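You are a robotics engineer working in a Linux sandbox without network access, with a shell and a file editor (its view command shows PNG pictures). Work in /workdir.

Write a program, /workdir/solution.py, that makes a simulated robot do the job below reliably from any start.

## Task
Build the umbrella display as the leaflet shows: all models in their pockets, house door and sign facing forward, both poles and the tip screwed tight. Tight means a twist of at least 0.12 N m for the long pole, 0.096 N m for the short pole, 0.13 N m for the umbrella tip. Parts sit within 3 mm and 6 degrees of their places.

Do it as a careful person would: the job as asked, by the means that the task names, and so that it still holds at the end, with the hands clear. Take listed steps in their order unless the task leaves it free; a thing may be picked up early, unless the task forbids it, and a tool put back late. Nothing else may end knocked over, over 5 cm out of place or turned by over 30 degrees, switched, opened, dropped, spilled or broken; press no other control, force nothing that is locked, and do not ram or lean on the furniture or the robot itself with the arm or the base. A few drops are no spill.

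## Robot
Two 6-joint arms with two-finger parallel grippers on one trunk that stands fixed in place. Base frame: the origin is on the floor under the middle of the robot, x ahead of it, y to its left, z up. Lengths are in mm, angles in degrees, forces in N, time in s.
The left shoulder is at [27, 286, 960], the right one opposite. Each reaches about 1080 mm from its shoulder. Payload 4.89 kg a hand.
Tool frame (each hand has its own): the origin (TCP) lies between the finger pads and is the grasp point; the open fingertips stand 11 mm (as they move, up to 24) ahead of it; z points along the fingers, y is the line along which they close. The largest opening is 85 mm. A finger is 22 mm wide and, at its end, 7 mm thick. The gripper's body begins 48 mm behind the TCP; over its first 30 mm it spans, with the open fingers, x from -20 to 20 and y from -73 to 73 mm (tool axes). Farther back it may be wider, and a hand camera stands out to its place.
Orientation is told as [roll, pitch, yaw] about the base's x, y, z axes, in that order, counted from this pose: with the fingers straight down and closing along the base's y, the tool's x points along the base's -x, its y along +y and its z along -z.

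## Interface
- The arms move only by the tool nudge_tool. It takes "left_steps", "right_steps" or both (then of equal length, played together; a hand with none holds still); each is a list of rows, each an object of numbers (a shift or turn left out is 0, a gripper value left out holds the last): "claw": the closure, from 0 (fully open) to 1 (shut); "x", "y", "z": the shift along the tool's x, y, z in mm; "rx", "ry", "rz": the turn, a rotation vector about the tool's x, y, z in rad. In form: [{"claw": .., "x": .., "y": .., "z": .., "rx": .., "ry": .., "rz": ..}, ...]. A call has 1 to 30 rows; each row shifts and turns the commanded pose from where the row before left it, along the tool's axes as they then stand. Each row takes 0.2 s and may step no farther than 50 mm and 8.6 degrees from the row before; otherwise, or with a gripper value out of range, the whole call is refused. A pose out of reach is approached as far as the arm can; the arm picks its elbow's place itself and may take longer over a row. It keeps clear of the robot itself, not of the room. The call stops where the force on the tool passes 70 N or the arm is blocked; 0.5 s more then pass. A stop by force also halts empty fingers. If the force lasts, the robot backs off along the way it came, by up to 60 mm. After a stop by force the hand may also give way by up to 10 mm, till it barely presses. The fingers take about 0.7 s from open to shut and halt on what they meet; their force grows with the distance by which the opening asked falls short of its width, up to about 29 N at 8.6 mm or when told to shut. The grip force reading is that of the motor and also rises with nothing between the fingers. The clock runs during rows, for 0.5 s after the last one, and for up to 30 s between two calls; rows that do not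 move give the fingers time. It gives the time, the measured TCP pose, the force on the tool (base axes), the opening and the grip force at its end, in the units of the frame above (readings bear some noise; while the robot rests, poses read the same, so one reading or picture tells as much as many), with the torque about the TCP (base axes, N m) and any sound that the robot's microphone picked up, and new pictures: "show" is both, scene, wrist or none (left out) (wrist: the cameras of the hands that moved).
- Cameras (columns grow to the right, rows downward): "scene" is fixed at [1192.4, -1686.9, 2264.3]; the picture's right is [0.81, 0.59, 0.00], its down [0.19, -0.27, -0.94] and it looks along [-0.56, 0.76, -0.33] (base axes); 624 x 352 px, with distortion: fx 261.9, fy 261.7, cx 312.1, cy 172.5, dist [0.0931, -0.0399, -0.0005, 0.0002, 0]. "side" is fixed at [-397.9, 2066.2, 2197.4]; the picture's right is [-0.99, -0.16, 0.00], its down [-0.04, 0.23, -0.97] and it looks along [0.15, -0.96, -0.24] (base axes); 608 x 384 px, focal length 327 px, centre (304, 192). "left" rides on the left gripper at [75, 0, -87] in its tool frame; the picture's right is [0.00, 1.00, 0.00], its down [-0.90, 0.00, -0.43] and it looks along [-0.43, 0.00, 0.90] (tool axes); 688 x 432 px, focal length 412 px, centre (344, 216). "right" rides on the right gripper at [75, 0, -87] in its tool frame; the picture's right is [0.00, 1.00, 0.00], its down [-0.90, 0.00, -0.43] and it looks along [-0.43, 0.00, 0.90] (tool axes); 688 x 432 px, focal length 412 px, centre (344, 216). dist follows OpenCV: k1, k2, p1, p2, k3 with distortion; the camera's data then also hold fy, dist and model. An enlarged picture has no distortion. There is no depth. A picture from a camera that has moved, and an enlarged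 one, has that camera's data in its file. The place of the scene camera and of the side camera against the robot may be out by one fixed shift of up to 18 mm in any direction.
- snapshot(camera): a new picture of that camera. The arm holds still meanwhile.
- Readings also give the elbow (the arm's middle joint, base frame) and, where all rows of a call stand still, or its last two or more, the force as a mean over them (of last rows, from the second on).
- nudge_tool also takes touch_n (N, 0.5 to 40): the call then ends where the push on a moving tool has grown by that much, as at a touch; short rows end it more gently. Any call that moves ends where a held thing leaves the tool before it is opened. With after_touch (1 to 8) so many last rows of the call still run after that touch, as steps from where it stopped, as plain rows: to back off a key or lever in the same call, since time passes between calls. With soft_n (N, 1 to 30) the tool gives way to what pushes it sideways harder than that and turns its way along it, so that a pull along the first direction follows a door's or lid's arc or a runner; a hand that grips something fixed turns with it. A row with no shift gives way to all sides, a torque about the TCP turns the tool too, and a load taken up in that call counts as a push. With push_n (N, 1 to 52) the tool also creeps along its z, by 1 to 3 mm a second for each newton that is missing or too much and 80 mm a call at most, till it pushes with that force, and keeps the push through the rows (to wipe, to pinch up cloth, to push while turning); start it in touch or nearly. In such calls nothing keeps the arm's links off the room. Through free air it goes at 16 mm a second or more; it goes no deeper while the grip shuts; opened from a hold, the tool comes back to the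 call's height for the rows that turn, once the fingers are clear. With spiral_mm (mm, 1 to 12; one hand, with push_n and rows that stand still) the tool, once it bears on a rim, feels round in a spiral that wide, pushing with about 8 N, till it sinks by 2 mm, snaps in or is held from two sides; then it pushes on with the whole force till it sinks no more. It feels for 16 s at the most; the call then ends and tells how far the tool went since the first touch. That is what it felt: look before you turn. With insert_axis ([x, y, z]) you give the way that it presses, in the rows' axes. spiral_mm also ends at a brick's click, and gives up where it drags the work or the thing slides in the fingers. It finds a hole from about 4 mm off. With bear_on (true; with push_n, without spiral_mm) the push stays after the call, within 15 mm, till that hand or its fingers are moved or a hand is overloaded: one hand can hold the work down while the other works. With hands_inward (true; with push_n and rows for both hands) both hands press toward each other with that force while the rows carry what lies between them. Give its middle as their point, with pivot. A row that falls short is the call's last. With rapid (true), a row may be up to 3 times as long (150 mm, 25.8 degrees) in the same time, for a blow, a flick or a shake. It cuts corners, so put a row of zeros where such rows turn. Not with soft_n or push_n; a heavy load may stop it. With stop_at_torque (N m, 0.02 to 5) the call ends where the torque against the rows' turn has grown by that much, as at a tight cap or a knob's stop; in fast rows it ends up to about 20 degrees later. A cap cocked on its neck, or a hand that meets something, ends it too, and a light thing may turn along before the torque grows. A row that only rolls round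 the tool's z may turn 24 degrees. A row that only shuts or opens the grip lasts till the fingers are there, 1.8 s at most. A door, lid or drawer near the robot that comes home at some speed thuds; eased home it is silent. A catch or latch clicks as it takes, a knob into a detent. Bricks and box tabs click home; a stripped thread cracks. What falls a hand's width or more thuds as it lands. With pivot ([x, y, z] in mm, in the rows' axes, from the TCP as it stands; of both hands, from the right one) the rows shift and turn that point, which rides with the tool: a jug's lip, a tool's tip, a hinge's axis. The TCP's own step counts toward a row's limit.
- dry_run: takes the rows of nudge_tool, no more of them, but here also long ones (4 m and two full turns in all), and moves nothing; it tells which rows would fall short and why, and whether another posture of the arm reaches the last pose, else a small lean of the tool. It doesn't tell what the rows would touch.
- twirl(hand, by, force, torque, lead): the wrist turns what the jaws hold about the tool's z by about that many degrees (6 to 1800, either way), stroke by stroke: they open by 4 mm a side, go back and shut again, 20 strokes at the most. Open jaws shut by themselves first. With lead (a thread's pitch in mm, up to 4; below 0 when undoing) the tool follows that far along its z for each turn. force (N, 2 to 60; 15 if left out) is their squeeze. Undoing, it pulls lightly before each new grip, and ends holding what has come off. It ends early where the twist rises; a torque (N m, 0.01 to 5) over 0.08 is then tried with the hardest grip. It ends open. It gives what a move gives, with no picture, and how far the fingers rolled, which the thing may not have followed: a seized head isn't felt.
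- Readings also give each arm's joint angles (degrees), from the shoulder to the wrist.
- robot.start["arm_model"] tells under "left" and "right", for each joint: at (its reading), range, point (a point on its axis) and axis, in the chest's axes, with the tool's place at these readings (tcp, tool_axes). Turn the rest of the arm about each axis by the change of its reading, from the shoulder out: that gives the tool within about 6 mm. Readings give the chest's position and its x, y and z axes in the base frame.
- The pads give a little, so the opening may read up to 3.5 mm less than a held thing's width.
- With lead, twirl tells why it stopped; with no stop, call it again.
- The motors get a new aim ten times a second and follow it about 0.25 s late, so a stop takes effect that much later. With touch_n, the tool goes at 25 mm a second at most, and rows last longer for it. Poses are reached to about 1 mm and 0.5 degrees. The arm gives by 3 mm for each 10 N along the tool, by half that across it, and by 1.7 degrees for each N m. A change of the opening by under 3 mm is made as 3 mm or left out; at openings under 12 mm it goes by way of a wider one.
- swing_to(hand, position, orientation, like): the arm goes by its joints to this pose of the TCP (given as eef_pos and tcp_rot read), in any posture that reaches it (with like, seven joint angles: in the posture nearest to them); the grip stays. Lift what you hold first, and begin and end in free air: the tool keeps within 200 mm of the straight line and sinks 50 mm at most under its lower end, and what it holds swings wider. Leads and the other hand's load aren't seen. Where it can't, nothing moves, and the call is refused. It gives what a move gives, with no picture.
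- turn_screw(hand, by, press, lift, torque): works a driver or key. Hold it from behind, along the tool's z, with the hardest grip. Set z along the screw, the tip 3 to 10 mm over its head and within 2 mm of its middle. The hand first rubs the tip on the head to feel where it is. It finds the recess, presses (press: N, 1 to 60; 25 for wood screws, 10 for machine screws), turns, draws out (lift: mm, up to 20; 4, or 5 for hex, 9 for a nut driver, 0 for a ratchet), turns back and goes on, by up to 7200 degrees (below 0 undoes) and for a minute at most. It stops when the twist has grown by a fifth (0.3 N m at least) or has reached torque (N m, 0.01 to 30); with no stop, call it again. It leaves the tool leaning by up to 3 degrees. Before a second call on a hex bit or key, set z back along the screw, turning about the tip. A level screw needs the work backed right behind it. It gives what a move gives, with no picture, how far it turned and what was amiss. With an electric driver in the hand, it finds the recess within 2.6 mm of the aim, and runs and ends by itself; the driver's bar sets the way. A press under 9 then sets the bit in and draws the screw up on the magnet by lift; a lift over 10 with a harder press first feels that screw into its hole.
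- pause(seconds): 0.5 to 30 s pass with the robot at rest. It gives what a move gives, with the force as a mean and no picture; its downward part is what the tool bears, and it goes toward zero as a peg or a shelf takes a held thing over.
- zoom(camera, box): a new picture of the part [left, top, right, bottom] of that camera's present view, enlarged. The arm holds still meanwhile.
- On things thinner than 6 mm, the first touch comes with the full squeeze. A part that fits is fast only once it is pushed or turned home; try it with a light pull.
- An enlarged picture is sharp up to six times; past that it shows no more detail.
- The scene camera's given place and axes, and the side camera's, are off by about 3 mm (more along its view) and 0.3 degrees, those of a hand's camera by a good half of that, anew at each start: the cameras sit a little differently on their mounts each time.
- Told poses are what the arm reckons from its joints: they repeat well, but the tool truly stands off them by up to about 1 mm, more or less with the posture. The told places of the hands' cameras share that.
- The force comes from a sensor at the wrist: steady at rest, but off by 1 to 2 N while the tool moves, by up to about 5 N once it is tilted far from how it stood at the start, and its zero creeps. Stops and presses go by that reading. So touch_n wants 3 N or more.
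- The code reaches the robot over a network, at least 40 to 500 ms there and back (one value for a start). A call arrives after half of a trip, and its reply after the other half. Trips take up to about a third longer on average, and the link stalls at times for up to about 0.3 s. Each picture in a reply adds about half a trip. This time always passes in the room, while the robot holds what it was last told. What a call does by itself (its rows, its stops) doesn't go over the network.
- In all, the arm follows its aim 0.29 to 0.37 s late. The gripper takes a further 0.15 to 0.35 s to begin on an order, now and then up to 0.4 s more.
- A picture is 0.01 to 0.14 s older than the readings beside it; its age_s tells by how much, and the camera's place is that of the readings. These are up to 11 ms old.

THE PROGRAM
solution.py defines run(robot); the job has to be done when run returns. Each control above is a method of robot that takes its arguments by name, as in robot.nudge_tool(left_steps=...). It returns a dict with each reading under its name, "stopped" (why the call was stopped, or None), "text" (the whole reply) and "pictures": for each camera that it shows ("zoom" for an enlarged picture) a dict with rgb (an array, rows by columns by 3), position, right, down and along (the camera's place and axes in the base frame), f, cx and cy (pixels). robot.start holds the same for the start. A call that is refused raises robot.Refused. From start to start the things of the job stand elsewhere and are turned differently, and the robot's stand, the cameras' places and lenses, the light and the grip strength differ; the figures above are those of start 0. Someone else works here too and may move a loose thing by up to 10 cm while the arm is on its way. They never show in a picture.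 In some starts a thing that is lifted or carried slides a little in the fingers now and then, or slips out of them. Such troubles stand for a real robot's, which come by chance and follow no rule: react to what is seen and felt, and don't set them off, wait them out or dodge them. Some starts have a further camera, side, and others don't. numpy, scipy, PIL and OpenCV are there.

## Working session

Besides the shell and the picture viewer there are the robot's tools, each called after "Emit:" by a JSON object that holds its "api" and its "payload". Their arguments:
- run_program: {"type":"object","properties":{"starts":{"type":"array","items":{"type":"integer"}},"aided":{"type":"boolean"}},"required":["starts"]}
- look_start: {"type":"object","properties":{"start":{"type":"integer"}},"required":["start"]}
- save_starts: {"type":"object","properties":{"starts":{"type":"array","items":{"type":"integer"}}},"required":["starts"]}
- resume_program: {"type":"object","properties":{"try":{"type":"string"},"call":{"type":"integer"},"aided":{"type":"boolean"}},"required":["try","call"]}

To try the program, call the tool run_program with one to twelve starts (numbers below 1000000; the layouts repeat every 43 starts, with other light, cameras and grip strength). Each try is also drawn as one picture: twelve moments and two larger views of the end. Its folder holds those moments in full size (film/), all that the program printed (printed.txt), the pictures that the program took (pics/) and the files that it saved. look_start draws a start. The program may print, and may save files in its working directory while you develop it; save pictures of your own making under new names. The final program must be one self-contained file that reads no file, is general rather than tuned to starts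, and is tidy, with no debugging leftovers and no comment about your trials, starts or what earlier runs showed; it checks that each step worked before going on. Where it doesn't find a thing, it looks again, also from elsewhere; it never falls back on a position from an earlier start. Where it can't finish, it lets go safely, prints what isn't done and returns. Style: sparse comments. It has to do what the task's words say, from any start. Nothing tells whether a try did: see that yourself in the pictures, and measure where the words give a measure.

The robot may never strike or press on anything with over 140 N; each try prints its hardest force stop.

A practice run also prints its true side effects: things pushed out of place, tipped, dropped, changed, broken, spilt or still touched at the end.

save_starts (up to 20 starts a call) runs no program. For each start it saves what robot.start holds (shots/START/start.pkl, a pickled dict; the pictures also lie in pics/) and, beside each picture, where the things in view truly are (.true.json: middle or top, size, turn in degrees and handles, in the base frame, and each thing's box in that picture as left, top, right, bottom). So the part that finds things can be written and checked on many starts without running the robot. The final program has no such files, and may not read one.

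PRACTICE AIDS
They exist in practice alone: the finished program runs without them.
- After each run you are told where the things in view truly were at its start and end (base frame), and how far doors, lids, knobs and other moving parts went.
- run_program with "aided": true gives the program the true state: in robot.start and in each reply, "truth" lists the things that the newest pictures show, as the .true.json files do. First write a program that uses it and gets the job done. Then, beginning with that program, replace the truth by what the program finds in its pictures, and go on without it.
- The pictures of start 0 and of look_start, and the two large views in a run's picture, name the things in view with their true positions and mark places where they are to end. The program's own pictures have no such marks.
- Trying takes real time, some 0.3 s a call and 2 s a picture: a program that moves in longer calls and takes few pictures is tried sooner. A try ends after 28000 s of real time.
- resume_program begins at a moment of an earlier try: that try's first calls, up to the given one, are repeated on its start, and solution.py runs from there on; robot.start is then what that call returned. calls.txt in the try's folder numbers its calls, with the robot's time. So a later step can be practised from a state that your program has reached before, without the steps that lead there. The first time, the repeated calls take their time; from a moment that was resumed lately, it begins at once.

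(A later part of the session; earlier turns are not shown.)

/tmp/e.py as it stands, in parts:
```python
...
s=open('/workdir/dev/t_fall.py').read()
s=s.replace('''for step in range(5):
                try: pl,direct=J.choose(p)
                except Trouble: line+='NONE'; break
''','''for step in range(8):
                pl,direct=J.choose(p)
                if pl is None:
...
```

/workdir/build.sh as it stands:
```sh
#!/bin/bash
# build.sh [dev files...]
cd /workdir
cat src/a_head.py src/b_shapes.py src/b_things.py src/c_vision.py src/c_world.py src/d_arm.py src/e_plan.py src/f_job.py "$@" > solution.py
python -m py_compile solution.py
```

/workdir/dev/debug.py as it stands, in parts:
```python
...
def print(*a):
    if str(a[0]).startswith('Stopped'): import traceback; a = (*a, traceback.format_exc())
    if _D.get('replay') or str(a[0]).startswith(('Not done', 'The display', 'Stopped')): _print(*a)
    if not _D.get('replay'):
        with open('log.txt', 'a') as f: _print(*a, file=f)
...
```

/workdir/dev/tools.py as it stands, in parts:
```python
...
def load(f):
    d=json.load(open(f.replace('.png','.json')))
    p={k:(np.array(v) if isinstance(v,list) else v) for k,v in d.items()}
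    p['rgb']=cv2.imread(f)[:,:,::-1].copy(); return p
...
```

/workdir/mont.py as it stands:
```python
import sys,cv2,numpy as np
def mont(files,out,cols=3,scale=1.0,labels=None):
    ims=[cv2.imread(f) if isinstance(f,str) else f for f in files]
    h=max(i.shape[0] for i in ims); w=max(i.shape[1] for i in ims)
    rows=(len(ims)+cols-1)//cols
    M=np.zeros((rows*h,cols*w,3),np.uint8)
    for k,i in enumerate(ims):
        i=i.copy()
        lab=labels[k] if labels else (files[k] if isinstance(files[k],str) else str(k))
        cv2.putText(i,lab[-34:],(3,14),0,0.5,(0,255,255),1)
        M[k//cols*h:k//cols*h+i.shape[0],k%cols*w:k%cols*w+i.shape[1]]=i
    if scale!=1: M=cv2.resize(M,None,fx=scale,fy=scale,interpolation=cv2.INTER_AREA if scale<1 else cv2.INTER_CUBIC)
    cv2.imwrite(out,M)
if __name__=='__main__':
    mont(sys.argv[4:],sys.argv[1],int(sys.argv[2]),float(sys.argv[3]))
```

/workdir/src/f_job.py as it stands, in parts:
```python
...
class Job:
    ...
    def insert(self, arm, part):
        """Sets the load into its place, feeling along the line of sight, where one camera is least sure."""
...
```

View /tmp/m1.png

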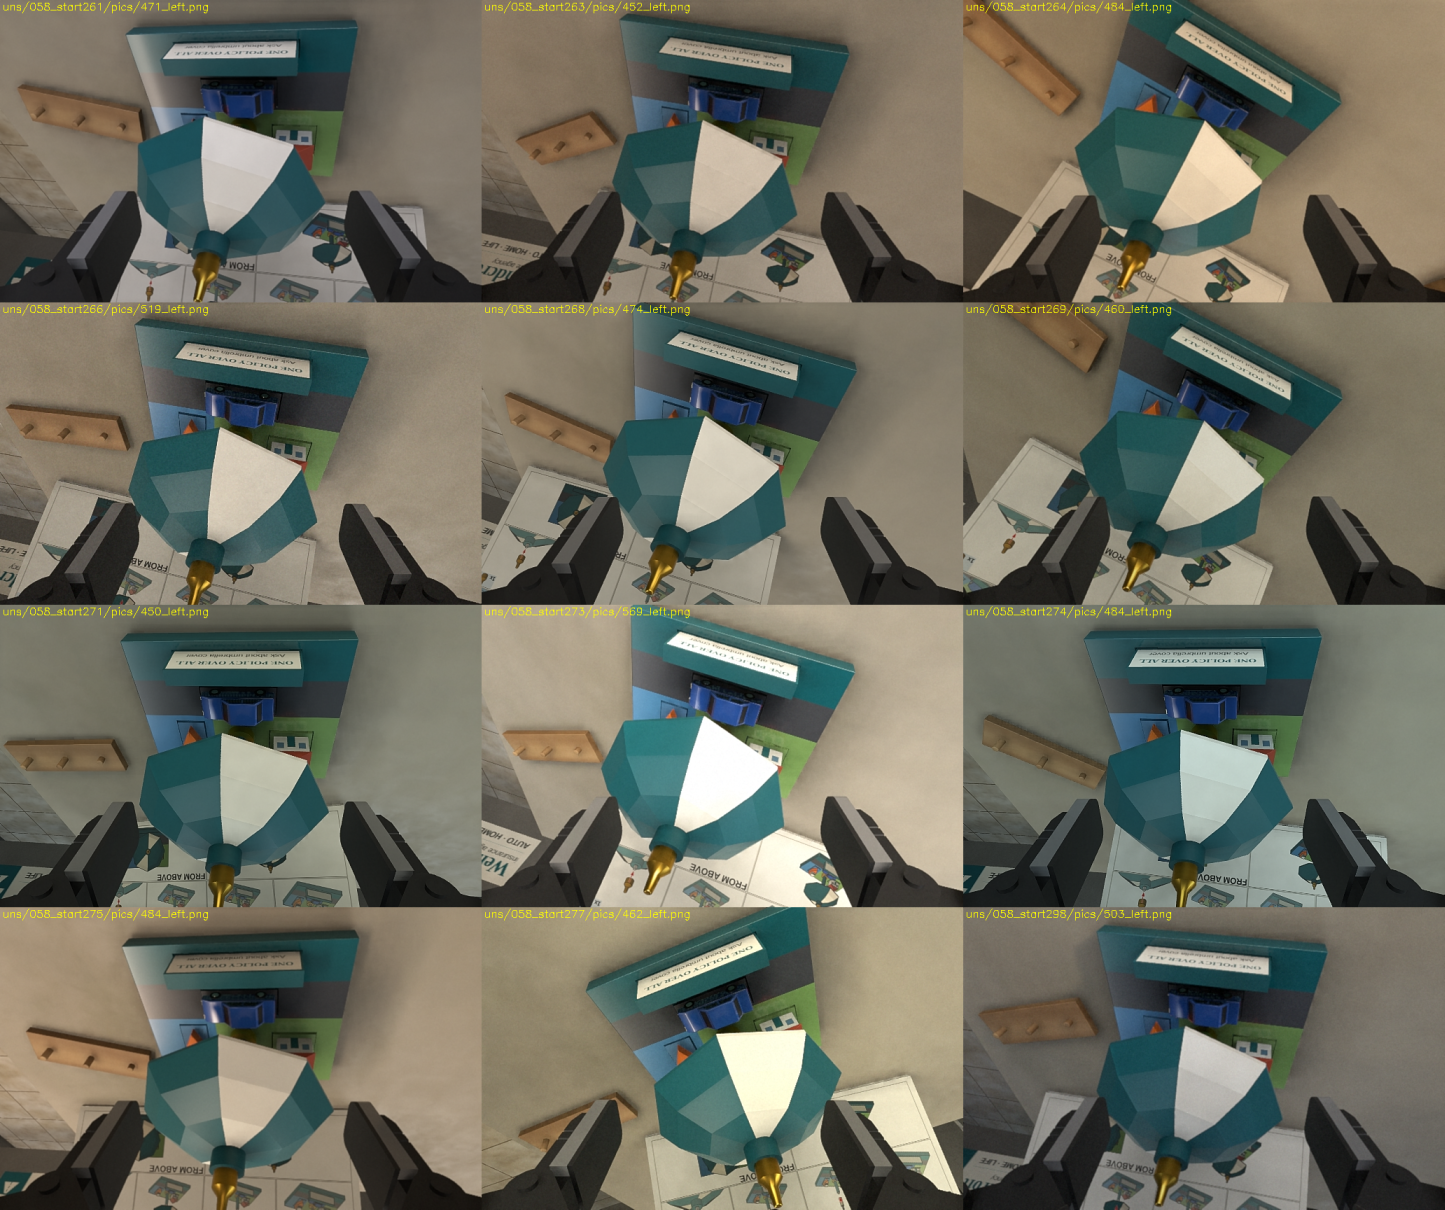

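Emit:
{"api": "run_program", "payload": {"starts": [272,278,280,281,283,284,286,287,289,295,500017,999990]}}

```text
start 272: the program ran to its end; ended at 1351 s after 473 calls; force stops 0; side effects: none; picture: runs/059_start272/film.png
truly, at the start (base frame, mm): display house middle [570.0, -181.0, 763.0], turned 100.0 degrees; display boat middle [800.0, -110.0, 755.0], turned 3.0 degrees; display car middle [482.0, 39.0, 755.0], turned -69.0 degrees; display sign middle [509.0, 205.0, 760.0], turned 9.0 degrees; foot ring middle [661.0, -114.0, 745.0], turned -78.0 degrees; umbrella canopy middle [735.0, 287.0, 768.0], turned -11.0 degrees; long pole middle [738.0, -208.0, 789.0], turned -92.0 degrees; short pole middle [740.0, -156.0, 788.0], turned -92.0 degrees; umbrella tip middle [655.0, -206.0, 755.0], turned -43.0 degrees; display base middle [670.0, 55.0, 759.0], turned -90.0 degrees; leaflet middle [949.0, 118.0, 873.0], turned -88.0 degrees; pole board middle [740.0, -156.0, 753.0], turned -92.0 degrees
truly, at the end (base frame, mm): display house middle [702.0, 110.0, 777.0], turned -90.0 degrees; display boat middle [704.0, 3.0, 769.0], turned -90.0 degrees; display car middle [644.0, 55.0, 769.0], turned -90.0 degrees; display sign middle [601.0, 56.0, 774.0], turned -90.0 degrees; foot ring middle [691.0, 55.0, 765.0], turned -47.0 degrees; umbrella canopy middle [690.0, 56.0, 879.0], turned -87.0 degrees; umbrella tip middle [690.0, 55.0, 923.0], turned -38.0 degrees; driving monitor middle [595.0, 530.0, 768.0], turned -90.0 degrees; driving monitor middle [660.0, 530.0, 768.0], turned -90.0 degrees
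The display is built.

start 278: the program ran to its end; ended at 1371 s after 455 calls; force stops 0; side effects: none; picture: runs/059_start278/film.png
truly, at the start (base frame, mm): display house middle [657.0, -13.0, 763.0], turned 109.0 degrees; display boat middle [733.0, -12.0, 755.0], turned -123.0 degrees; display car middle [619.0, 198.0, 755.0], turned -143.0 degrees; display sign middle [609.0, 366.0, 760.0], turned -158.0 degrees; foot ring middle [591.0, -66.0, 745.0], turned -155.0 degrees; umbrella canopy middle [827.0, 389.0, 768.0], turned -90.0 degrees; long pole middle [834.0, -89.0, 789.0], turned -115.0 degrees; short pole middle [856.0, -42.0, 788.0], turned -115.0 degrees; umbrella tip middle [806.0, -51.0, 749.0], turned -15.0 degrees; display base middle [770.0, 155.0, 759.0], turned -90.0 degrees; memory stick middle [725.0, 575.0, 773.0], turned -90.0 degrees; antenna middle [795.0, 575.0, 778.0], turned -90.0 degrees; driving monitor middle [695.0, 630.0, 768.0], turned -90.0 degrees; plug-in holder middle [760.0, 608.0, 750.0], turned -90.0 degrees; driving monitor middle [760.0, 630.0, 768.0], turned -90.0 degrees
truly, at the end (base frame, mm): display house middle [802.0, 209.0, 777.0], turned -90.0 degrees; display boat middle [804.0, 103.0, 769.0], turned -90.0 degrees; display car middle [744.0, 155.0, 769.0], turned -90.0 degrees; display sign middle [702.0, 155.0, 774.0], turned -90.0 degrees; umbrella canopy middle [790.0, 156.0, 879.0], turned -90.0 degrees; umbrella tip middle [790.0, 155.0, 923.0], turned 129.0 degrees; driving monitor middle [695.0, 630.0, 768.0], turned -90.0 degrees
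The display is built.

start 280: the program ran to its end; ended at 1436 s after 497 calls; force stops 0; side effects: none; picture: runs/059_start280/film.png
truly, at the start (base frame, mm): display house middle [583.0, 108.0, 763.0], turned 76.0 degrees; display boat middle [773.0, -39.0, 755.0], turned 105.0 degrees; display car middle [678.0, -60.0, 755.0], turned -92.0 degrees; display sign middle [604.0, 255.0, 760.0], turned -68.0 degrees; foot ring middle [816.0, -102.0, 745.0], turned 114.0 degrees; umbrella canopy middle [759.0, 354.0, 768.0], turned -21.0 degrees; long pole middle [926.0, -118.0, 789.0], turned -88.0 degrees; short pole middle [924.0, -66.0, 788.0], turned -88.0 degrees; umbrella tip middle [641.0, 33.0, 749.0], turned -161.0 degrees; display base middle [770.0, 105.0, 759.0], turned -90.0 degrees; memory stick middle [725.0, 525.0, 773.0], turned -90.0 degrees
truly, at the end (base frame, mm): display house middle [802.0, 160.0, 777.0], turned -90.0 degrees; display boat middle [804.0, 53.0, 769.0], turned -89.0 degrees; display car middle [744.0, 106.0, 769.0], turned -90.0 degrees; display sign middle [701.0, 105.0, 774.0], turned -90.0 degrees; foot ring middle [790.0, 105.0, 765.0], turned 113.0 degrees; umbrella canopy middle [790.0, 105.0, 879.0], turned -88.0 degrees; umbrella tip middle [790.0, 105.0, 923.0], turned 157.0 degrees; driving monitor middle [695.0, 580.0, 768.0], turned -90.0 degrees
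boat: stopped in row 5 (left hand): the held thing left the tool; the commanded pose is now the measured one
sign: stopped in row 8 (left hand): the held thing left the tool; the commanded pose is now the measured one
The display is built.

start 281: the program ran to its end; ended at 1207 s after 423 calls; force stops 0; side effects: none; picture: runs/059_start281/film.png
truly, at the start (base frame, mm): display house middle [985.0, -103.0, 763.0], turned -140.0 degrees; display boat middle [693.0, -104.0, 755.0], turned -82.0 degrees; display car middle [557.0, -11.0, 755.0], turned 178.0 degrees; display sign middle [507.0, 123.0, 760.0], turned -108.0 degrees; foot ring middle [837.0, 183.0, 745.0], turned -11.0 degrees; umbrella canopy middle [697.0, 356.0, 768.0], turned -145.0 degrees; long pole middle [790.0, -162.0, 789.0], turned -90.0 degrees; short pole middle [790.0, -110.0, 788.0], turned -90.0 degrees; umbrella tip middle [585.0, 117.0, 749.0], turned -180.0 degrees; memory stick middle [675.0, 525.0, 773.0], turned -90.0 degrees; display base middle [720.0, 105.0, 759.0], turned -90.0 degrees; antenna middle [745.0, 525.0, 778.0], turned -90.0 degrees; driving monitor middle [645.0, 580.0, 768.0], turned -90.0 degrees; plug-in holder middle [710.0, 558.0, 750.0], turned -90.0 degrees; driving monitor middle [710.0, 580.0, 768.0], turned -90.0 degrees; pole board middle [790.0, -110.0, 753.0], turned -90.0 degrees
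truly, at the end (base frame, mm): display house middle [752.0, 159.0, 777.0], turned -90.0 degrees; display boat middle [754.0, 53.0, 769.0], turned -90.0 degrees; display car middle [694.0, 105.0, 769.0], turned -90.0 degrees; display sign middle [651.0, 105.0, 774.0], turned -90.0 degrees; umbrella canopy middle [740.0, 105.0, 880.0], turned 89.0 degrees; long pole middle [740.0, 105.0, 809.0], turned -30.0 degrees; umbrella tip middle [740.0, 105.0, 923.0], turned 149.0 degrees
The display is built.

start 283: the program ran to its end; ended at 1165 s after 436 calls; force stops 0; side effects: none; picture: runs/059_start283/film.png
truly, at the start (base frame, mm): display house middle [748.0, -83.0, 763.0], turned 132.0 degrees; display boat middle [591.0, -159.0, 755.0], turned -129.0 degrees; display car middle [922.0, 128.0, 755.0], turned 61.0 degrees; display sign middle [628.0, 278.0, 760.0], turned -67.0 degrees; foot ring middle [581.0, 52.0, 745.0], turned -33.0 degrees; umbrella canopy middle [838.0, 357.0, 768.0], turned 139.0 degrees; long pole middle [863.0, -163.0, 789.0], turned -87.0 degrees; short pole middle [860.0, -111.0, 788.0], turned -87.0 degrees; umbrella tip middle [639.0, 170.0, 749.0], turned -7.0 degrees; display base middle [770.0, 105.0, 759.0], turned -90.0 degrees
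truly, at the end (base frame, mm): display house middle [802.0, 158.0, 777.0], turned -90.0 degrees; display boat middle [804.0, 53.0, 769.0], turned -90.0 degrees; display car middle [744.0, 104.0, 769.0], turned -90.0 degrees; display sign middle [701.0, 105.0, 774.0], turned -90.0 degrees; umbrella canopy middle [790.0, 105.0, 880.0], turned 92.0 degrees; long pole middle [790.0, 104.0, 809.0], turned -126.0 degrees; umbrella tip middle [790.0, 104.0, 923.0], turned 166.0 degrees; driving monitor middle [695.0, 580.0, 768.0], turned -90.0 degrees
boat: the boat has moved
The display is built.

start 284: the program ran to its end; ended at 1492 s after 471 calls; force stops 0; side effects: none; picture: runs/059_start284/film.png
truly, at the start (base frame, mm): display house middle [694.0, -158.0, 763.0], turned -151.0 degrees; display boat middle [596.0, -142.0, 755.0], turned -117.0 degrees; display car middle [673.0, -279.0, 755.0], turned -162.0 degrees; display sign middle [580.0, 215.0, 760.0], turned 72.0 degrees; foot ring middle [600.0, -214.0, 745.0], turned 41.0 degrees; umbrella canopy middle [851.0, 268.0, 768.0], turned -9.0 degrees; long pole middle [773.0, -271.0, 789.0], turned -87.0 degrees; short pole middle [770.0, -219.0, 788.0], turned -87.0 degrees; umbrella tip middle [725.0, -228.0, 749.0], turned -133.0 degrees; display base middle [720.0, 5.0, 759.0], turned -90.0 degrees; pole board middle [770.0, -219.0, 753.0], turned -87.0 degrees
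truly, at the end (base frame, mm): display house middle [752.0, 59.0, 777.0], turned -90.0 degrees; display boat middle [755.0, -47.0, 769.0], turned -90.0 degrees; display car middle [695.0, 5.0, 769.0], turned -90.0 degrees; display sign middle [651.0, 5.0, 774.0], turned -90.0 degrees; foot ring middle [741.0, 6.0, 765.0], turned 1.0 degrees; umbrella canopy middle [740.0, 6.0, 880.0], turned -88.0 degrees; umbrella tip middle [740.0, 5.0, 923.0], turned 33.0 degrees; driving monitor middle [645.0, 480.0, 768.0], turned -90.0 degrees
tip: the fingers did not shut on the tip as they should
The display is built.

start 286: the program ran to its end; ended at 1464 s after 501 calls; force stops 0; side effects: none; picture: runs/059_start286/film.png
truly, at the start (base frame, mm): display house middle [579.0, -58.0, 763.0], turned 102.0 degrees; display boat middle [875.0, 150.0, 755.0], turned 25.0 degrees; display car middle [713.0, -16.0, 755.0], turned -42.0 degrees; display sign middle [552.0, 170.0, 760.0], turned -133.0 degrees; foot ring middle [556.0, 426.0, 745.0], turned 73.0 degrees; umbrella canopy middle [709.0, 448.0, 768.0], turned 55.0 degrees; long pole middle [790.0, -62.0, 789.0], turned -90.0 degrees; short pole middle [790.0, -10.0, 788.0], turned -90.0 degrees; memory stick middle [675.0, 625.0, 773.0], turned -90.0 degrees; antenna middle [745.0, 625.0, 778.0], turned -90.0 degrees; driving monitor middle [645.0, 680.0, 768.0], turned -90.0 degrees; pole board middle [790.0, -10.0, 753.0], turned -90.0 degrees; plug-in holder middle [710.0, 658.0, 750.0], turned -90.0 degrees; driving monitor middle [710.0, 680.0, 768.0], turned -90.0 degrees; driving monitor middle [775.0, 680.0, 768.0], turned -90.0 degrees; display base middle [720.0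, 205.0, 759.0], turned -90.0 degrees
truly, at the end (base frame, mm): display house middle [752.0, 260.0, 777.0], turned -90.0 degrees; display boat middle [754.0, 154.0, 769.0], turned -89.0 degrees; display car middle [694.0, 205.0, 769.0], turned -90.0 degrees; display sign middle [651.0, 205.0, 774.0], turned -90.0 degrees; umbrella canopy middle [740.0, 206.0, 880.0], turned 91.0 degrees; umbrella tip middle [740.0, 206.0, 923.0], turned 156.0 degrees; driving monitor middle [645.0, 680.0, 768.0], turned -90.0 degrees
sign: stopped in row 5 (left hand): the held thing left the tool; the commanded pose is now the measured one
sign: stopped in row 19 (left hand): the held thing left the tool; the commanded pose is now the measured one
The display is built.

start 287: the program ran to its end; ended at 1217 s after 467 calls; force stops 0; side effects: none; picture: runs/059_start287/film.png
truly, at the start (base frame, mm): display house middle [589.0, 83.0, 763.0], turned 51.0 degrees; display boat middle [617.0, -136.0, 755.0], turned 160.0 degrees; display car middle [715.0, -70.0, 755.0], turned -43.0 degrees; display sign middle [640.0, 192.0, 760.0], turned 86.0 degrees; foot ring middle [589.0, 159.0, 745.0], turned -110.0 degrees; umbrella canopy middle [745.0, 384.0, 768.0], turned -16.0 degrees; long pole middle [829.0, -168.0, 789.0], turned -90.0 degrees; short pole middle [829.0, -116.0, 788.0], turned -90.0 degrees; umbrella tip middle [602.0, -43.0, 749.0], turned -176.0 degrees; display base middle [770.0, 105.0, 759.0], turned -90.0 degrees; memory stick middle [725.0, 525.0, 773.0], turned -90.0 degrees; antenna middle [795.0, 525.0, 778.0], turned -90.0 degrees; driving monitor middle [695.0, 580.0, 768.0], turned -90.0 degrees; plug-in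 holder middle [760.0, 558.0, 750.0], turned -90.0 degrees; driving monitor middle [760.0, 580.0, 768.0], turned -90.0 degrees; pole board middle [829.0, -116.0, 753.0], turned -90.0 degrees
truly, at the end (base frame, mm): display house middle [802.0, 160.0, 777.0], turned -90.0 degrees; display boat middle [804.0, 54.0, 769.0], turned -90.0 degrees; display car middle [744.0, 106.0, 769.0], turned -90.0 degrees; display sign middle [701.0, 106.0, 774.0], turned -90.0 degrees; umbrella canopy middle [790.0, 106.0, 880.0], turned -87.0 degrees; umbrella tip middle [790.0, 106.0, 923.0], turned -180.0 degrees; driving monitor middle [695.0, 580.0, 768.0], turned -90.0 degrees
The display is built.

start 289: the program ran to its end; ended at 1810 s after 697 calls; force stops 0; side effects: none; picture: runs/059_start289/film.png
truly, at the start (base frame, mm): display house middle [561.0, 153.0, 763.0], turned 28.0 degrees; display boat middle [631.0, -62.0, 755.0], turned 60.0 degrees; display car middle [545.0, -132.0, 755.0], turned 55.0 degrees; display sign middle [578.0, 376.0, 760.0], turned 107.0 degrees; foot ring middle [588.0, 239.0, 745.0], turned -100.0 degrees; umbrella canopy middle [774.0, 402.0, 768.0], turned -143.0 degrees; long pole middle [776.0, -124.0, 789.0], turned -115.0 degrees; short pole middle [798.0, -77.0, 788.0], turned -115.0 degrees; umbrella tip middle [531.0, -58.0, 749.0], turned -163.0 degrees; display base middle [720.0, 155.0, 759.0], turned -90.0 degrees; memory stick middle [675.0, 575.0, 773.0], turned -90.0 degrees; antenna middle [745.0, 575.0, 778.0], turned -90.0 degrees; driving monitor middle [645.0, 630.0, 768.0], turned -90.0 degrees; plug-in holder middle [710.0, 608.0, 750.0], turned -90.0 degrees; driving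 monitor middle [710.0, 630.0, 768.0], turned -90.0 degrees; driving monitor middle [775.0, 630.0, 768.0], turned -90.0 degrees
truly, at the end (base frame, mm): display house middle [752.0, 210.0, 777.0], turned -90.0 degrees; display boat middle [754.0, 104.0, 769.0], turned -90.0 degrees; display car middle [695.0, 156.0, 769.0], turned -90.0 degrees; display sign middle [652.0, 156.0, 774.0], turned -90.0 degrees; umbrella canopy middle [740.0, 155.0, 880.0], turned 92.0 degrees; umbrella tip middle [740.0, 155.0, 923.0], turned 149.0 degrees; driving monitor middle [645.0, 630.0, 768.0], turned -90.0 degrees
house: the house does not go in
house: the house does not go in
house: the base is not where it was
house: the house has moved
The display is built.

start 295: the program ran to its end; ended at 1297 s after 427 calls; force stops 0; side effects: none; picture: runs/059_start295/film.png
truly, at the start (base frame, mm): display house middle [541.0, 150.0, 763.0], turned -17.0 degrees; display boat middle [897.0, -37.0, 755.0], turned 79.0 degrees; display car middle [896.0, -180.0, 755.0], turned 139.0 degrees; display sign middle [894.0, -292.0, 760.0], turned -109.0 degrees; foot ring middle [910.0, 66.0, 745.0], turned -13.0 degrees; umbrella canopy middle [714.0, -360.0, 768.0], turned 104.0 degrees; long pole middle [723.0, 169.0, 789.0], turned 106.0 degrees; short pole middle [737.0, 119.0, 788.0], turned 106.0 degrees; umbrella tip middle [591.0, -194.0, 749.0], turned -75.0 degrees; leaflet middle [436.0, -169.0, 873.0], turned 84.0 degrees; display base middle [730.0, -105.0, 759.0], turned 90.0 degrees; antenna middle [705.0, -525.0, 778.0], turned 90.0 degrees; pole board middle [737.0, 119.0, 753.0], turned 106.0 degrees; memory stick middle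 [775.0, -525.0, 773.0], turned 90.0 degrees; driving monitor middle [675.0, -580.0, 768.0], turned 90.0 degrees
truly, at the end (base frame, mm): display house middle [697.0, -158.0, 777.0], turned 90.0 degrees; display boat middle [696.0, -52.0, 769.0], turned 90.0 degrees; display car middle [755.0, -105.0, 769.0], turned 90.0 degrees; display sign middle [798.0, -104.0, 774.0], turned 89.0 degrees; umbrella canopy middle [708.0, -104.0, 880.0], turned 91.0 degrees; umbrella tip middle [709.0, -104.0, 923.0], turned -152.0 degrees; leaflet middle [451.0, -795.0, 873.0], turned 90.0 degrees; driving monitor middle [675.0, -580.0, 768.0], turned 90.0 degrees
The display is built.

start 500017: the program ran to its end; ended at 1200 s after 444 calls; force stops 0; side effects: none; picture: runs/059_start500017/film.png
truly, at the start (base frame, mm): display house middle [615.0, 150.0, 763.0], turned -49.0 degrees; display boat middle [627.0, -49.0, 755.0], turned -131.0 degrees; display car middle [766.0, 39.0, 755.0], turned 49.0 degrees; display sign middle [644.0, 447.0, 760.0], turned 73.0 degrees; foot ring middle [606.0, 222.0, 745.0], turned -179.0 degrees; umbrella canopy middle [782.0, 446.0, 768.0], turned -104.0 degrees; long pole middle [848.0, -82.0, 789.0], turned -87.0 degrees; short pole middle [846.0, -30.0, 788.0], turned -87.0 degrees; umbrella tip middle [643.0, 18.0, 749.0], turned -123.0 degrees; display base middle [770.0, 205.0, 759.0], turned -90.0 degrees; memory stick middle [725.0, 625.0, 773.0], turned -90.0 degrees; antenna middle [795.0, 625.0, 778.0], turned -90.0 degrees; driving monitor middle [695.0, 680.0, 768.0], turned -90.0 degrees; plug-in holder middle [760.0, 658.0, 750.0], turned -90.0 degrees; driving monitor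 middle [760.0, 680.0, 768.0], turned -90.0 degrees; driving monitor middle [825.0, 680.0, 768.0], turned -90.0 degrees
truly, at the end (base frame, mm): display house middle [802.0, 259.0, 777.0], turned -90.0 degrees; display boat middle [804.0, 153.0, 769.0], turned -90.0 degrees; display car middle [744.0, 205.0, 769.0], turned -90.0 degrees; display sign middle [701.0, 205.0, 774.0], turned -90.0 degrees; foot ring middle [791.0, 205.0, 765.0], turned -149.0 degrees; umbrella canopy middle [790.0, 206.0, 879.0], turned -91.0 degrees; long pole middle [790.0, 205.0, 809.0], turned -30.0 degrees; umbrella tip middle [790.0, 205.0, 923.0], turned 152.0 degrees; driving monitor middle [695.0, 680.0, 768.0], turned -90.0 degrees
boat: the boat has moved
The display is built.

start 999990: the program ran to its end; ended at 1436 s after 514 calls; force stops 1, the hardest at 70 N; side effects: none; picture: runs/059_start999990/film.png
truly, at the start (base frame, mm): display house middle [748.0, -83.0, 763.0], turned 132.0 degrees; display boat middle [591.0, -159.0, 755.0], turned -129.0 degrees; display car middle [922.0, 128.0, 755.0], turned 61.0 degrees; display sign middle [628.0, 278.0, 760.0], turned -67.0 degrees; foot ring middle [581.0, 52.0, 745.0], turned -33.0 degrees; umbrella canopy middle [838.0, 357.0, 768.0], turned 139.0 degrees; long pole middle [863.0, -163.0, 789.0], turned -87.0 degrees; short pole middle [860.0, -111.0, 788.0], turned -87.0 degrees; umbrella tip middle [639.0, 170.0, 749.0], turned -7.0 degrees; display base middle [770.0, 105.0, 759.0], turned -90.0 degrees; memory stick middle [725.0, 525.0, 773.0], turned -90.0 degrees; pole board middle [860.0, -111.0, 753.0], turned -87.0 degrees; antenna middle [795.0, 525.0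, 778.0], turned -90.0 degrees; driving monitor middle [695.0, 580.0, 768.0], turned -90.0 degrees; plug-in holder middle [760.0, 558.0, 750.0], turned -90.0 degrees; driving monitor middle [760.0, 580.0, 768.0], turned -90.0 degrees
truly, at the end (base frame, mm): display house middle [802.0, 159.0, 777.0], turned -90.0 degrees; display boat middle [804.0, 53.0, 769.0], turned -90.0 degrees; display car middle [744.0, 105.0, 769.0], turned -90.0 degrees; display sign middle [701.0, 105.0, 774.0], turned -90.0 degrees; umbrella canopy middle [790.0, 105.0, 880.0], turned 90.0 degrees; umbrella tip middle [790.0, 105.0, 923.0], turned -164.0 degrees; driving monitor middle [695.0, 580.0, 768.0], turned -90.0 degrees
sign: stopped in row 8 (left hand): the force on the tool passed its limit at 70 N (the readings are from after the stop); the commanded pose is now the measured one
tip: the tip can not be set down as it is held
The display is built.
```

```bash
cd /workdir; python - <<'EOF'
import json, glob, numpy as np
for run, lo, hi in (('059_start999990', 100, 200), ('059_start289', 55, 135)):
    print(run)
    out=[]
    for f in sorted(glob.glob('runs/%s/pics/*.json' % run)):
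        n=int(f.split('/')[-1][:3])
        if lo<=n<=hi:
            j=json.load(open(f)); out.append('%d%s %s' % (n, f.split('_')[-1][0], np.round(j['position']).astype(int).tolist()))
    print('; '.join(out))
EOF
ls runs/059_start999990/film; head -c 400 runs/059_start999990/pics/100*.json runs/059_start999990/pics/101*.json 2>/dev/null | tr -d ' \n'
```

```text
059_start999990
102l [734, 53, 901]; 111l [707, 46, 965]; 114l [823, 148, 965]; 117l [714, 330, 970]; 119l [535, 251, 971]; 123l [600, 346, 900]; 126l [600, 346, 868]; 128l [599, 345, 869]; 135l [673, 261, 971]; 137l [560, 159, 958]; 148l [716, 94, 958]; 150l [568, 125, 958]; 154l [646, 174, 912]; 157l [645, 174, 882]; 163l [645, 175, 882]; 167l [488, -9, 814]; 175l [516, -31, 1006]; 177l [697, -97, 1009]; 182l [616, -54, 965]; 185l [614, -56, 920]; 190l [614, -57, 919]; 194l [701, 228, 825]; 197l [702, 228, 812]
059_start289
57l [495, 116, 876]; 61l [756, 285, 917]; 64l [757, 286, 902]; 73l [760, 285, 902]; 84l [760, 288, 904]; 92l [761, 286, 904]; 104l [759, 286, 904]; 115l [761, 286, 903]; 125l [760, 285, 903]; 135l [760, 283, 903]
00_0s.png
01_61s.png
02_101s.png
03_128s.png
04_209s.png
05_308s.png
06_430s.png
07_606s.png
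08_875s.png
09_1048s.png
10_1227s.png
11_1436s.png
```

```bash
cd /workdir && cat > /tmp/mm.py <<'EOF'
import sys, glob, cv2
sys.path.insert(0,'/workdir')
from mont import mont
run=sys.argv[1]; ns=sys.argv[2:]
fs=[glob.glob('/workdir/runs/%s/pics/%03d_*.png'%(run,int(n)))[0] for n in ns]
mont([cv2.imread(f)[::-1,::-1].copy() for f in fs],'/tmp/m1.png',3,0.72,[f[-12:] for f in fs])
EOF
python /tmp/mm.py 059_start999990 117 123 128 135 137 154 163 167 175; sed -n 105,122p runs/059_start999990/calls.txt | tr '\n' ';'
```

```text
105 248.7 s nudge_tool;106 250.9 s nudge_tool;107 252.9 s nudge_tool;108 254.4 s nudge_tool;109 256.2 s nudge_tool;110 256.3 s snapshot;111 262.1 s nudge_tool;112 262.2 s snapshot;113 269.6 s nudge_tool;114 275.0 s nudge_tool;115 278.0 s nudge_tool;116 280.4 s nudge_tool;117 283.4 s nudge_tool;118 285.4 s nudge_tool;119 287.3 s nudge_tool;120 289.1 s nudge_tool;121 289.1 s snapshot;122 294.4 s nudge_tool;
```

View /tmp/m1.png

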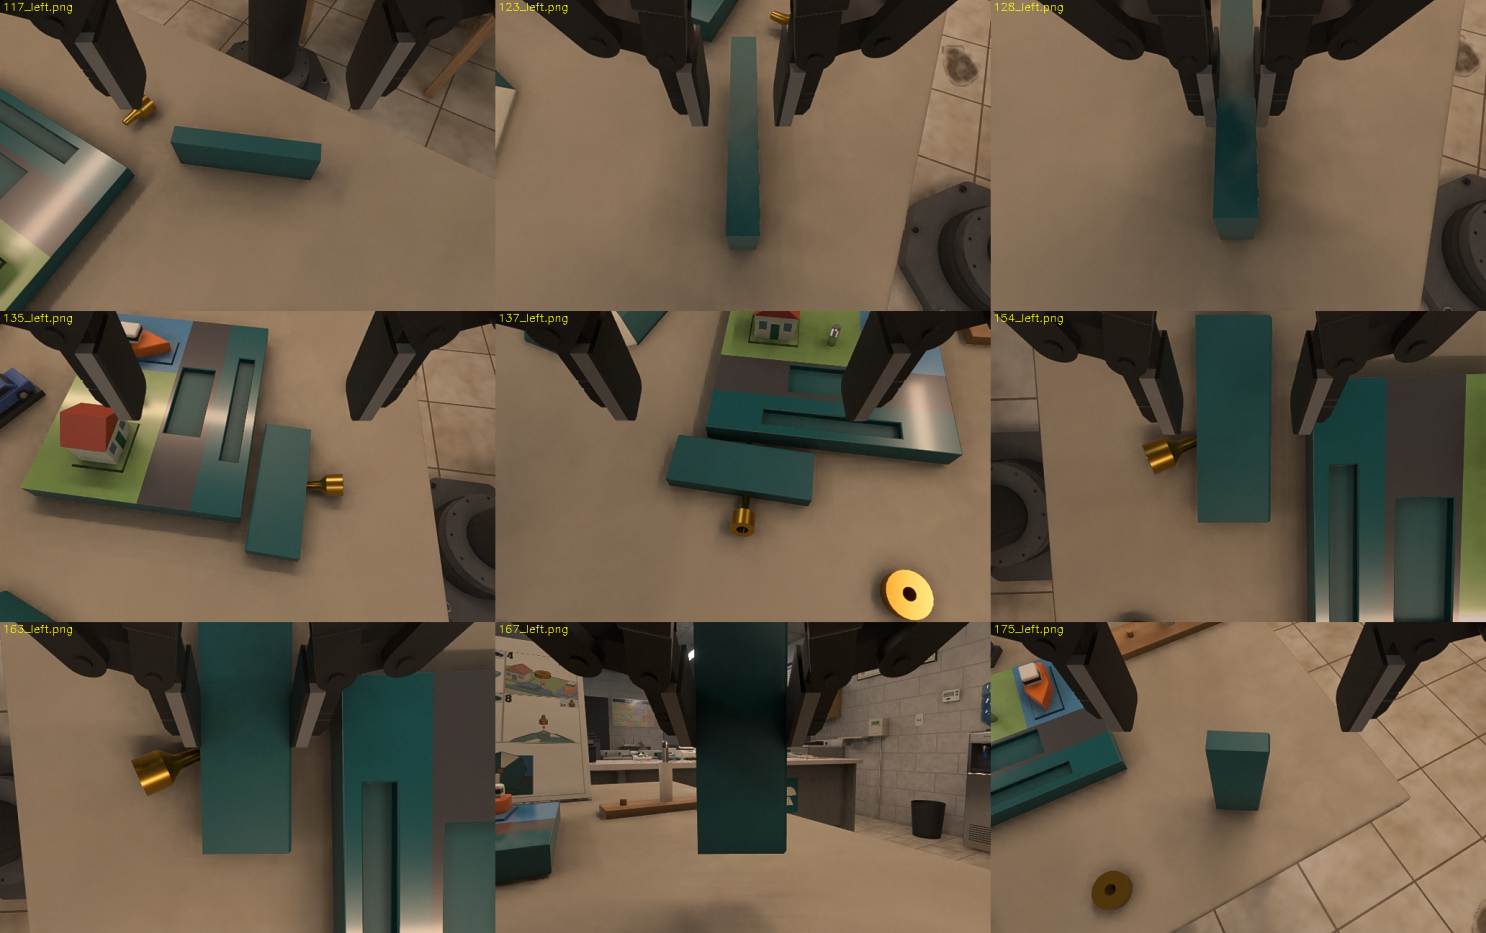

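```bash
cd /workdir && python - <<'EOF'
import glob
for run, want in (('059_start999990', (128,135)), ('059_start289', (57,61,64,73))):
    calls=[l.split() for l in open('runs/%s/calls.txt'%run)]
    snaps=[c for c in calls if c[-1]=='snapshot']
    pics=[int(f.split('/')[-1][:3]) for f in sorted(glob.glob('runs/%s/pics/*.png'%run)) if not f.split('/')[-1].startswith('000')]
    print(run, len(snaps), len(pics), [(p, s[0], s[1]) for p,s in zip(pics,snaps) if p in want])
EOF
sed -n 84,98p runs/059_start999990/calls.txt | tr '\n' ';'; python /tmp/mm.py 059_start289 45 48 55 57 61 64 2>/dev/null || ls runs/059_start289/pics/*.png | sed 's/.*\///' | tr '\n' ' ' | cut -c1-900
```

```text
059_start999990 144 144 [(128, '104', '247.0'), (135, '110', '256.3')]
059_start289 169 169 [(57, '44', '107.5'), (61, '47', '115.3'), (64, '50', '119.5'), (73, '57', '130.4')]
84 194.2 s nudge_tool;85 196.9 s nudge_tool;86 198.8 s nudge_tool;87 200.7 s nudge_tool;88 202.4 s nudge_tool;89 204.3 s nudge_tool;90 204.4 s snapshot;91 209.4 s nudge_tool;92 209.5 s snapshot;93 227.0 s nudge_tool;94 227.1 s snapshot;95 233.8 s nudge_tool;96 233.9 s snapshot;97 237.0 s nudge_tool;98 241.2 s nudge_tool;000_left.png 000_right.png 000_scene.png 000_side.png 002_left.png 005_right.png 007_left.png 010_right.png 012_left.png 015_right.png 017_left.png 020_right.png 025_left.png 027_left.png 030_left.png 032_left.png 035_left.png 037_left.png 040_left.png 043_left.png 047_left.png 050_left.png 057_left.png 061_left.png 064_left.png 073_left.png 084_left.png 092_left.png 104_left.png 115_left.png 125_left.png 135_left.png 143_left.png 150_left.png 158_left.png 165_left.png 172_left.png 181_left.png 189_left.png 192_left.png 195_left.png 198_left.png 203_left.png 206_left.png 209_left.png 216_left.png 225_left.png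 232_left.png 241_left.png 248_left.png 257_left.png 265_left.png 273_left.png 282_left.png 291_left.png 299_left.png 309_left.png 322_left.png 329_left.png 332_left.png 335_left.png 337_right.png 339_left.png 341_right.png 343_left.png 345_right.png 347_left.png 349_right.png 353_le
```

```bash
cd /workdir && cat > dev/e_state.py <<'EOF'
def run(robot):
    s = robot.start
    print(s['stopped'], s['left_eef_pos'], s['left_tcp_rot'], s['left_wrist_force'], s['left_grip_width'], [(k, s[k]) for k in s if 'sound' in k])
    r = robot.snapshot(camera='left')
    print([(t['name'], t['centre'], t['yaw'], t['tilt']) for t in r['truth'] if 'sign' in t['name'] or 'base' in t['name'] or 'tip' in t['name']])
EOF
cp dev/e_state.py solution.py; python /tmp/mm.py 059_start289 47 50 57 61 64 135 192 195 198
```

```text
(no output)
```

Emit:
{"api": "resume_program", "payload": {"try": "059_start999990", "call": 106, "aided": true}}

```text
start 999990: the program ran to its end; ended at 251 s after 1 calls; force stops 1, the hardest at 70 N; side effects: none; picture: runs/060_start999990/film.png
truly, at the start (base frame, mm): display house middle [748.0, -83.0, 763.0], turned 132.0 degrees; display boat middle [591.0, -159.0, 755.0], turned -129.0 degrees; display car middle [922.0, 128.0, 755.0], turned 61.0 degrees; display sign middle [628.0, 278.0, 760.0], turned -67.0 degrees; foot ring middle [581.0, 52.0, 745.0], turned -33.0 degrees; umbrella canopy middle [838.0, 357.0, 768.0], turned 139.0 degrees; long pole middle [863.0, -163.0, 789.0], turned -87.0 degrees; short pole middle [860.0, -111.0, 788.0], turned -87.0 degrees; umbrella tip middle [639.0, 170.0, 749.0], turned -7.0 degrees; display base middle [770.0, 105.0, 759.0], turned -90.0 degrees; memory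 stick middle [725.0, 525.0, 773.0], turned -90.0 degrees; pole board middle [860.0, -111.0, 753.0], turned -87.0 degrees; antenna middle [795.0, 525.0, 778.0], turned -90.0 degrees; driving monitor middle [695.0, 580.0, 768.0], turned -90.0 degrees; plug-in holder middle [760.0, 558.0, 750.0], turned -90.0 degrees; driving monitor middle [760.0, 580.0, 768.0], turned -90.0 degrees
truly, at the end (base frame, mm): display house middle [802.0, 158.0, 777.0], turned -90.0 degrees; display boat middle [804.0, 53.0, 769.0], turned -90.0 degrees; display car middle [922.0, 128.0, 755.0], turned 61.0 degrees; display sign middle [657.0, 172.0, 747.0], turned -92.0 degrees; foot ring middle [581.0, 52.0, 745.0], turned -33.0 degrees; umbrella canopy middle [838.0, 357.0, 768.0], turned 139.0 degrees; long pole middle [863.0, -163.0, 789.0], turned -87.0 degrees; short pole middle [860.0, -111.0, 788.0], turned -87.0 degrees; umbrella tip middle [622.0, 165.0, 748.0], turned -69.0 degrees; display base middle [770.0, 105.0, 759.0], turned -90.0 degrees; pole board middle [860.0, -111.0, 753.0], turned -87.0 degrees; leaflet middle [1076.0, 179.0, 873.0], turned -90.0 degrees; plug-in holder middle [760.0, 558.0, 750.0], turned -90.0 degrees; driving monitor middle [695.0, 580.0, 768.0], turned -90.0 degrees; driving monitor middle [760.0, 580.0, 768.0], turned -90.0 degrees; driving monitor middle [825.0, 580.0, 768.0], turned -90.0 degrees
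stopped in row 8 (left hand): the force on the tool passed its limit at 70 N (the readings are from after the stop); the commanded pose is now the measured one [685.7, 164.4, 822.7] [0.2, 0.7, -82.3] [0.7, 0.4, 0.5] 0.0 []
[('display sign', [657.0, 172.0, 747.0], -92.0, 90), ('umbrella tip', [622.0, 165.0, 748.0], -69.0, 109), ('display base', [770.0, 105.0, 759.0], -90.0, 0)]
```

View /tmp/m1.png

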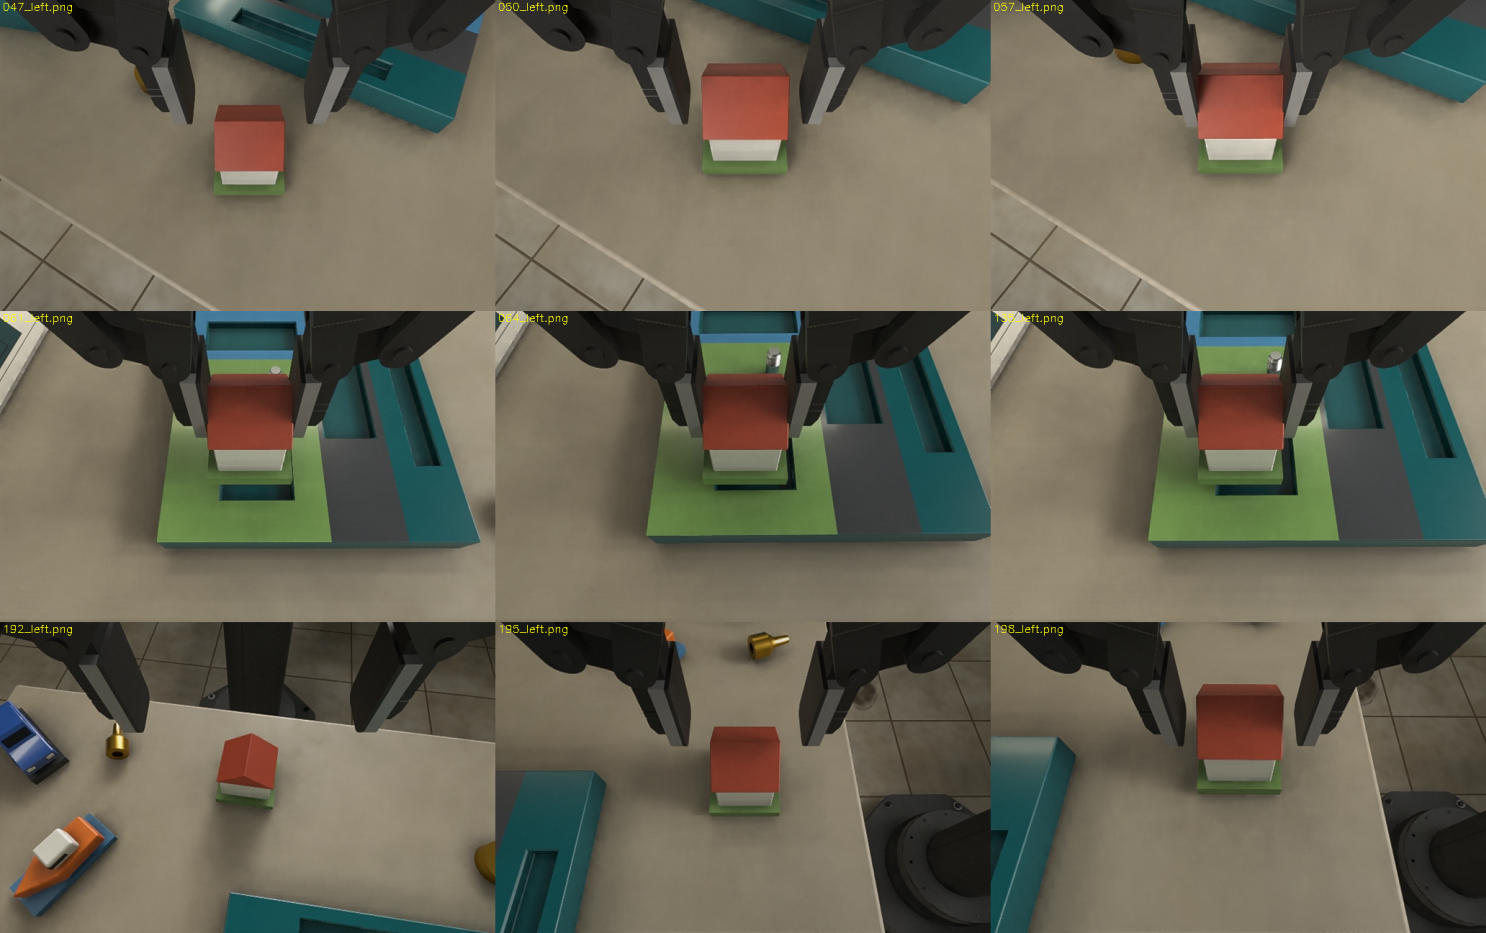

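```bash
cd /workdir && ./build.sh && cmp solution.py final_candidate_3.py; cat dev/pv.py
```

```text
# loads pictures of any run (aided or not) as Views
import sys, json, glob, pickle, time, os
sys.path.append("/workdir"); from mont import mont
for _f in 'a_head b_shapes b_things c_vision c_world d_arm e_plan f_job'.split():
    exec(open('/workdir/%s/%s.py' % (os.environ.get('SRC', 'src'), _f)).read())
np.set_printoptions(precision=2, suppress=True, linewidth=200)
from types import SimpleNamespace as NS
MOUNT = pose(LENS, Rotation.from_matrix(np.column_stack([(0, 1, 0), (-0.9012, 0, -0.4334), (-0.4334, 0, 0.9012)])).as_matrix())
def tw(T): return np.r_[T[:3, 3], np.degrees(untwist(T)[3:])].round(1)
class Pics:
    def __init__(s, run):
        s.run = '/workdir/runs/' + run
        s.files = [f for f in sorted(glob.glob(s.run + '/pics/*.png'), key=lambda f: int(f.split('/')[-1].split('_')[0])) if not f.split('/')[-1].startswith('000') and ('left' in f or 'right' in f)]
        s.nums = [int(f.split('/')[-1].split('_')[0]) for f in s.files]
        s.job = Job(NS(start=pickle.load(open('/workdir/shots/0/start.pkl', 'rb')), Refused=KeyError))
        s.arms = {a.hand: a for a in s.job.arms}
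        for h, a in s.arms.items():
            a.table_colour = np.median([cv2.imread(f)[:300:4, ::4, ::-1] for f in s.files[:8] if h in f.split('/')[-1]], axis=(0, 1, 2))
    def view(s, n, width=85):
        f = s.files[s.nums.index(n)]; p = json.load(open(f[:-4] + '.json')); p['rgb'] = cv2.imread(f)[:, :, ::-1]
        a = s.arms['left' if 'left' in f.split('/')[-1] else 'right']; a.width = width
        a.at = pose(p['position'], Rotation.from_matrix(np.column_stack([p[k] for k in ('right', 'down', 'along')])).as_matrix()) @ inv(MOUNT)
        v = View(p, a); v.n = n
        return v
    def survey(s):
        J = s.job; views = [s.view(n) for n in s.nums[:8]]
        J.sweep = lambda r: views
        def cal(arm):
            vs = [s.view(n) for n in s.nums[8:14]]; J.fit_base(vs, (8, 4, 2, 1, 0.6, 0.6), arm); J.seen_from_above = J.base.pose
        J.calibrate = cal
        J.survey(); s.sv = views
        return J
def overlay(view, scene, k=1):
    im = cv2.resize(view.rgb[:, :, ::-1].copy(), None, fx=k, fy=k, interpolation=cv2.INTER_CUBIC)
    for i, own in enumerate(scene):
        p = outline(view, [own], scene[:i] + scene[i + 1:])[0]
        for u in view.project(p) if len(p) else []: cv2.circle(im, tuple(int(round(c)) for c in (u + 0.5) * k - 0.5), 0, (255, 0, 255), -1)
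    return im
```

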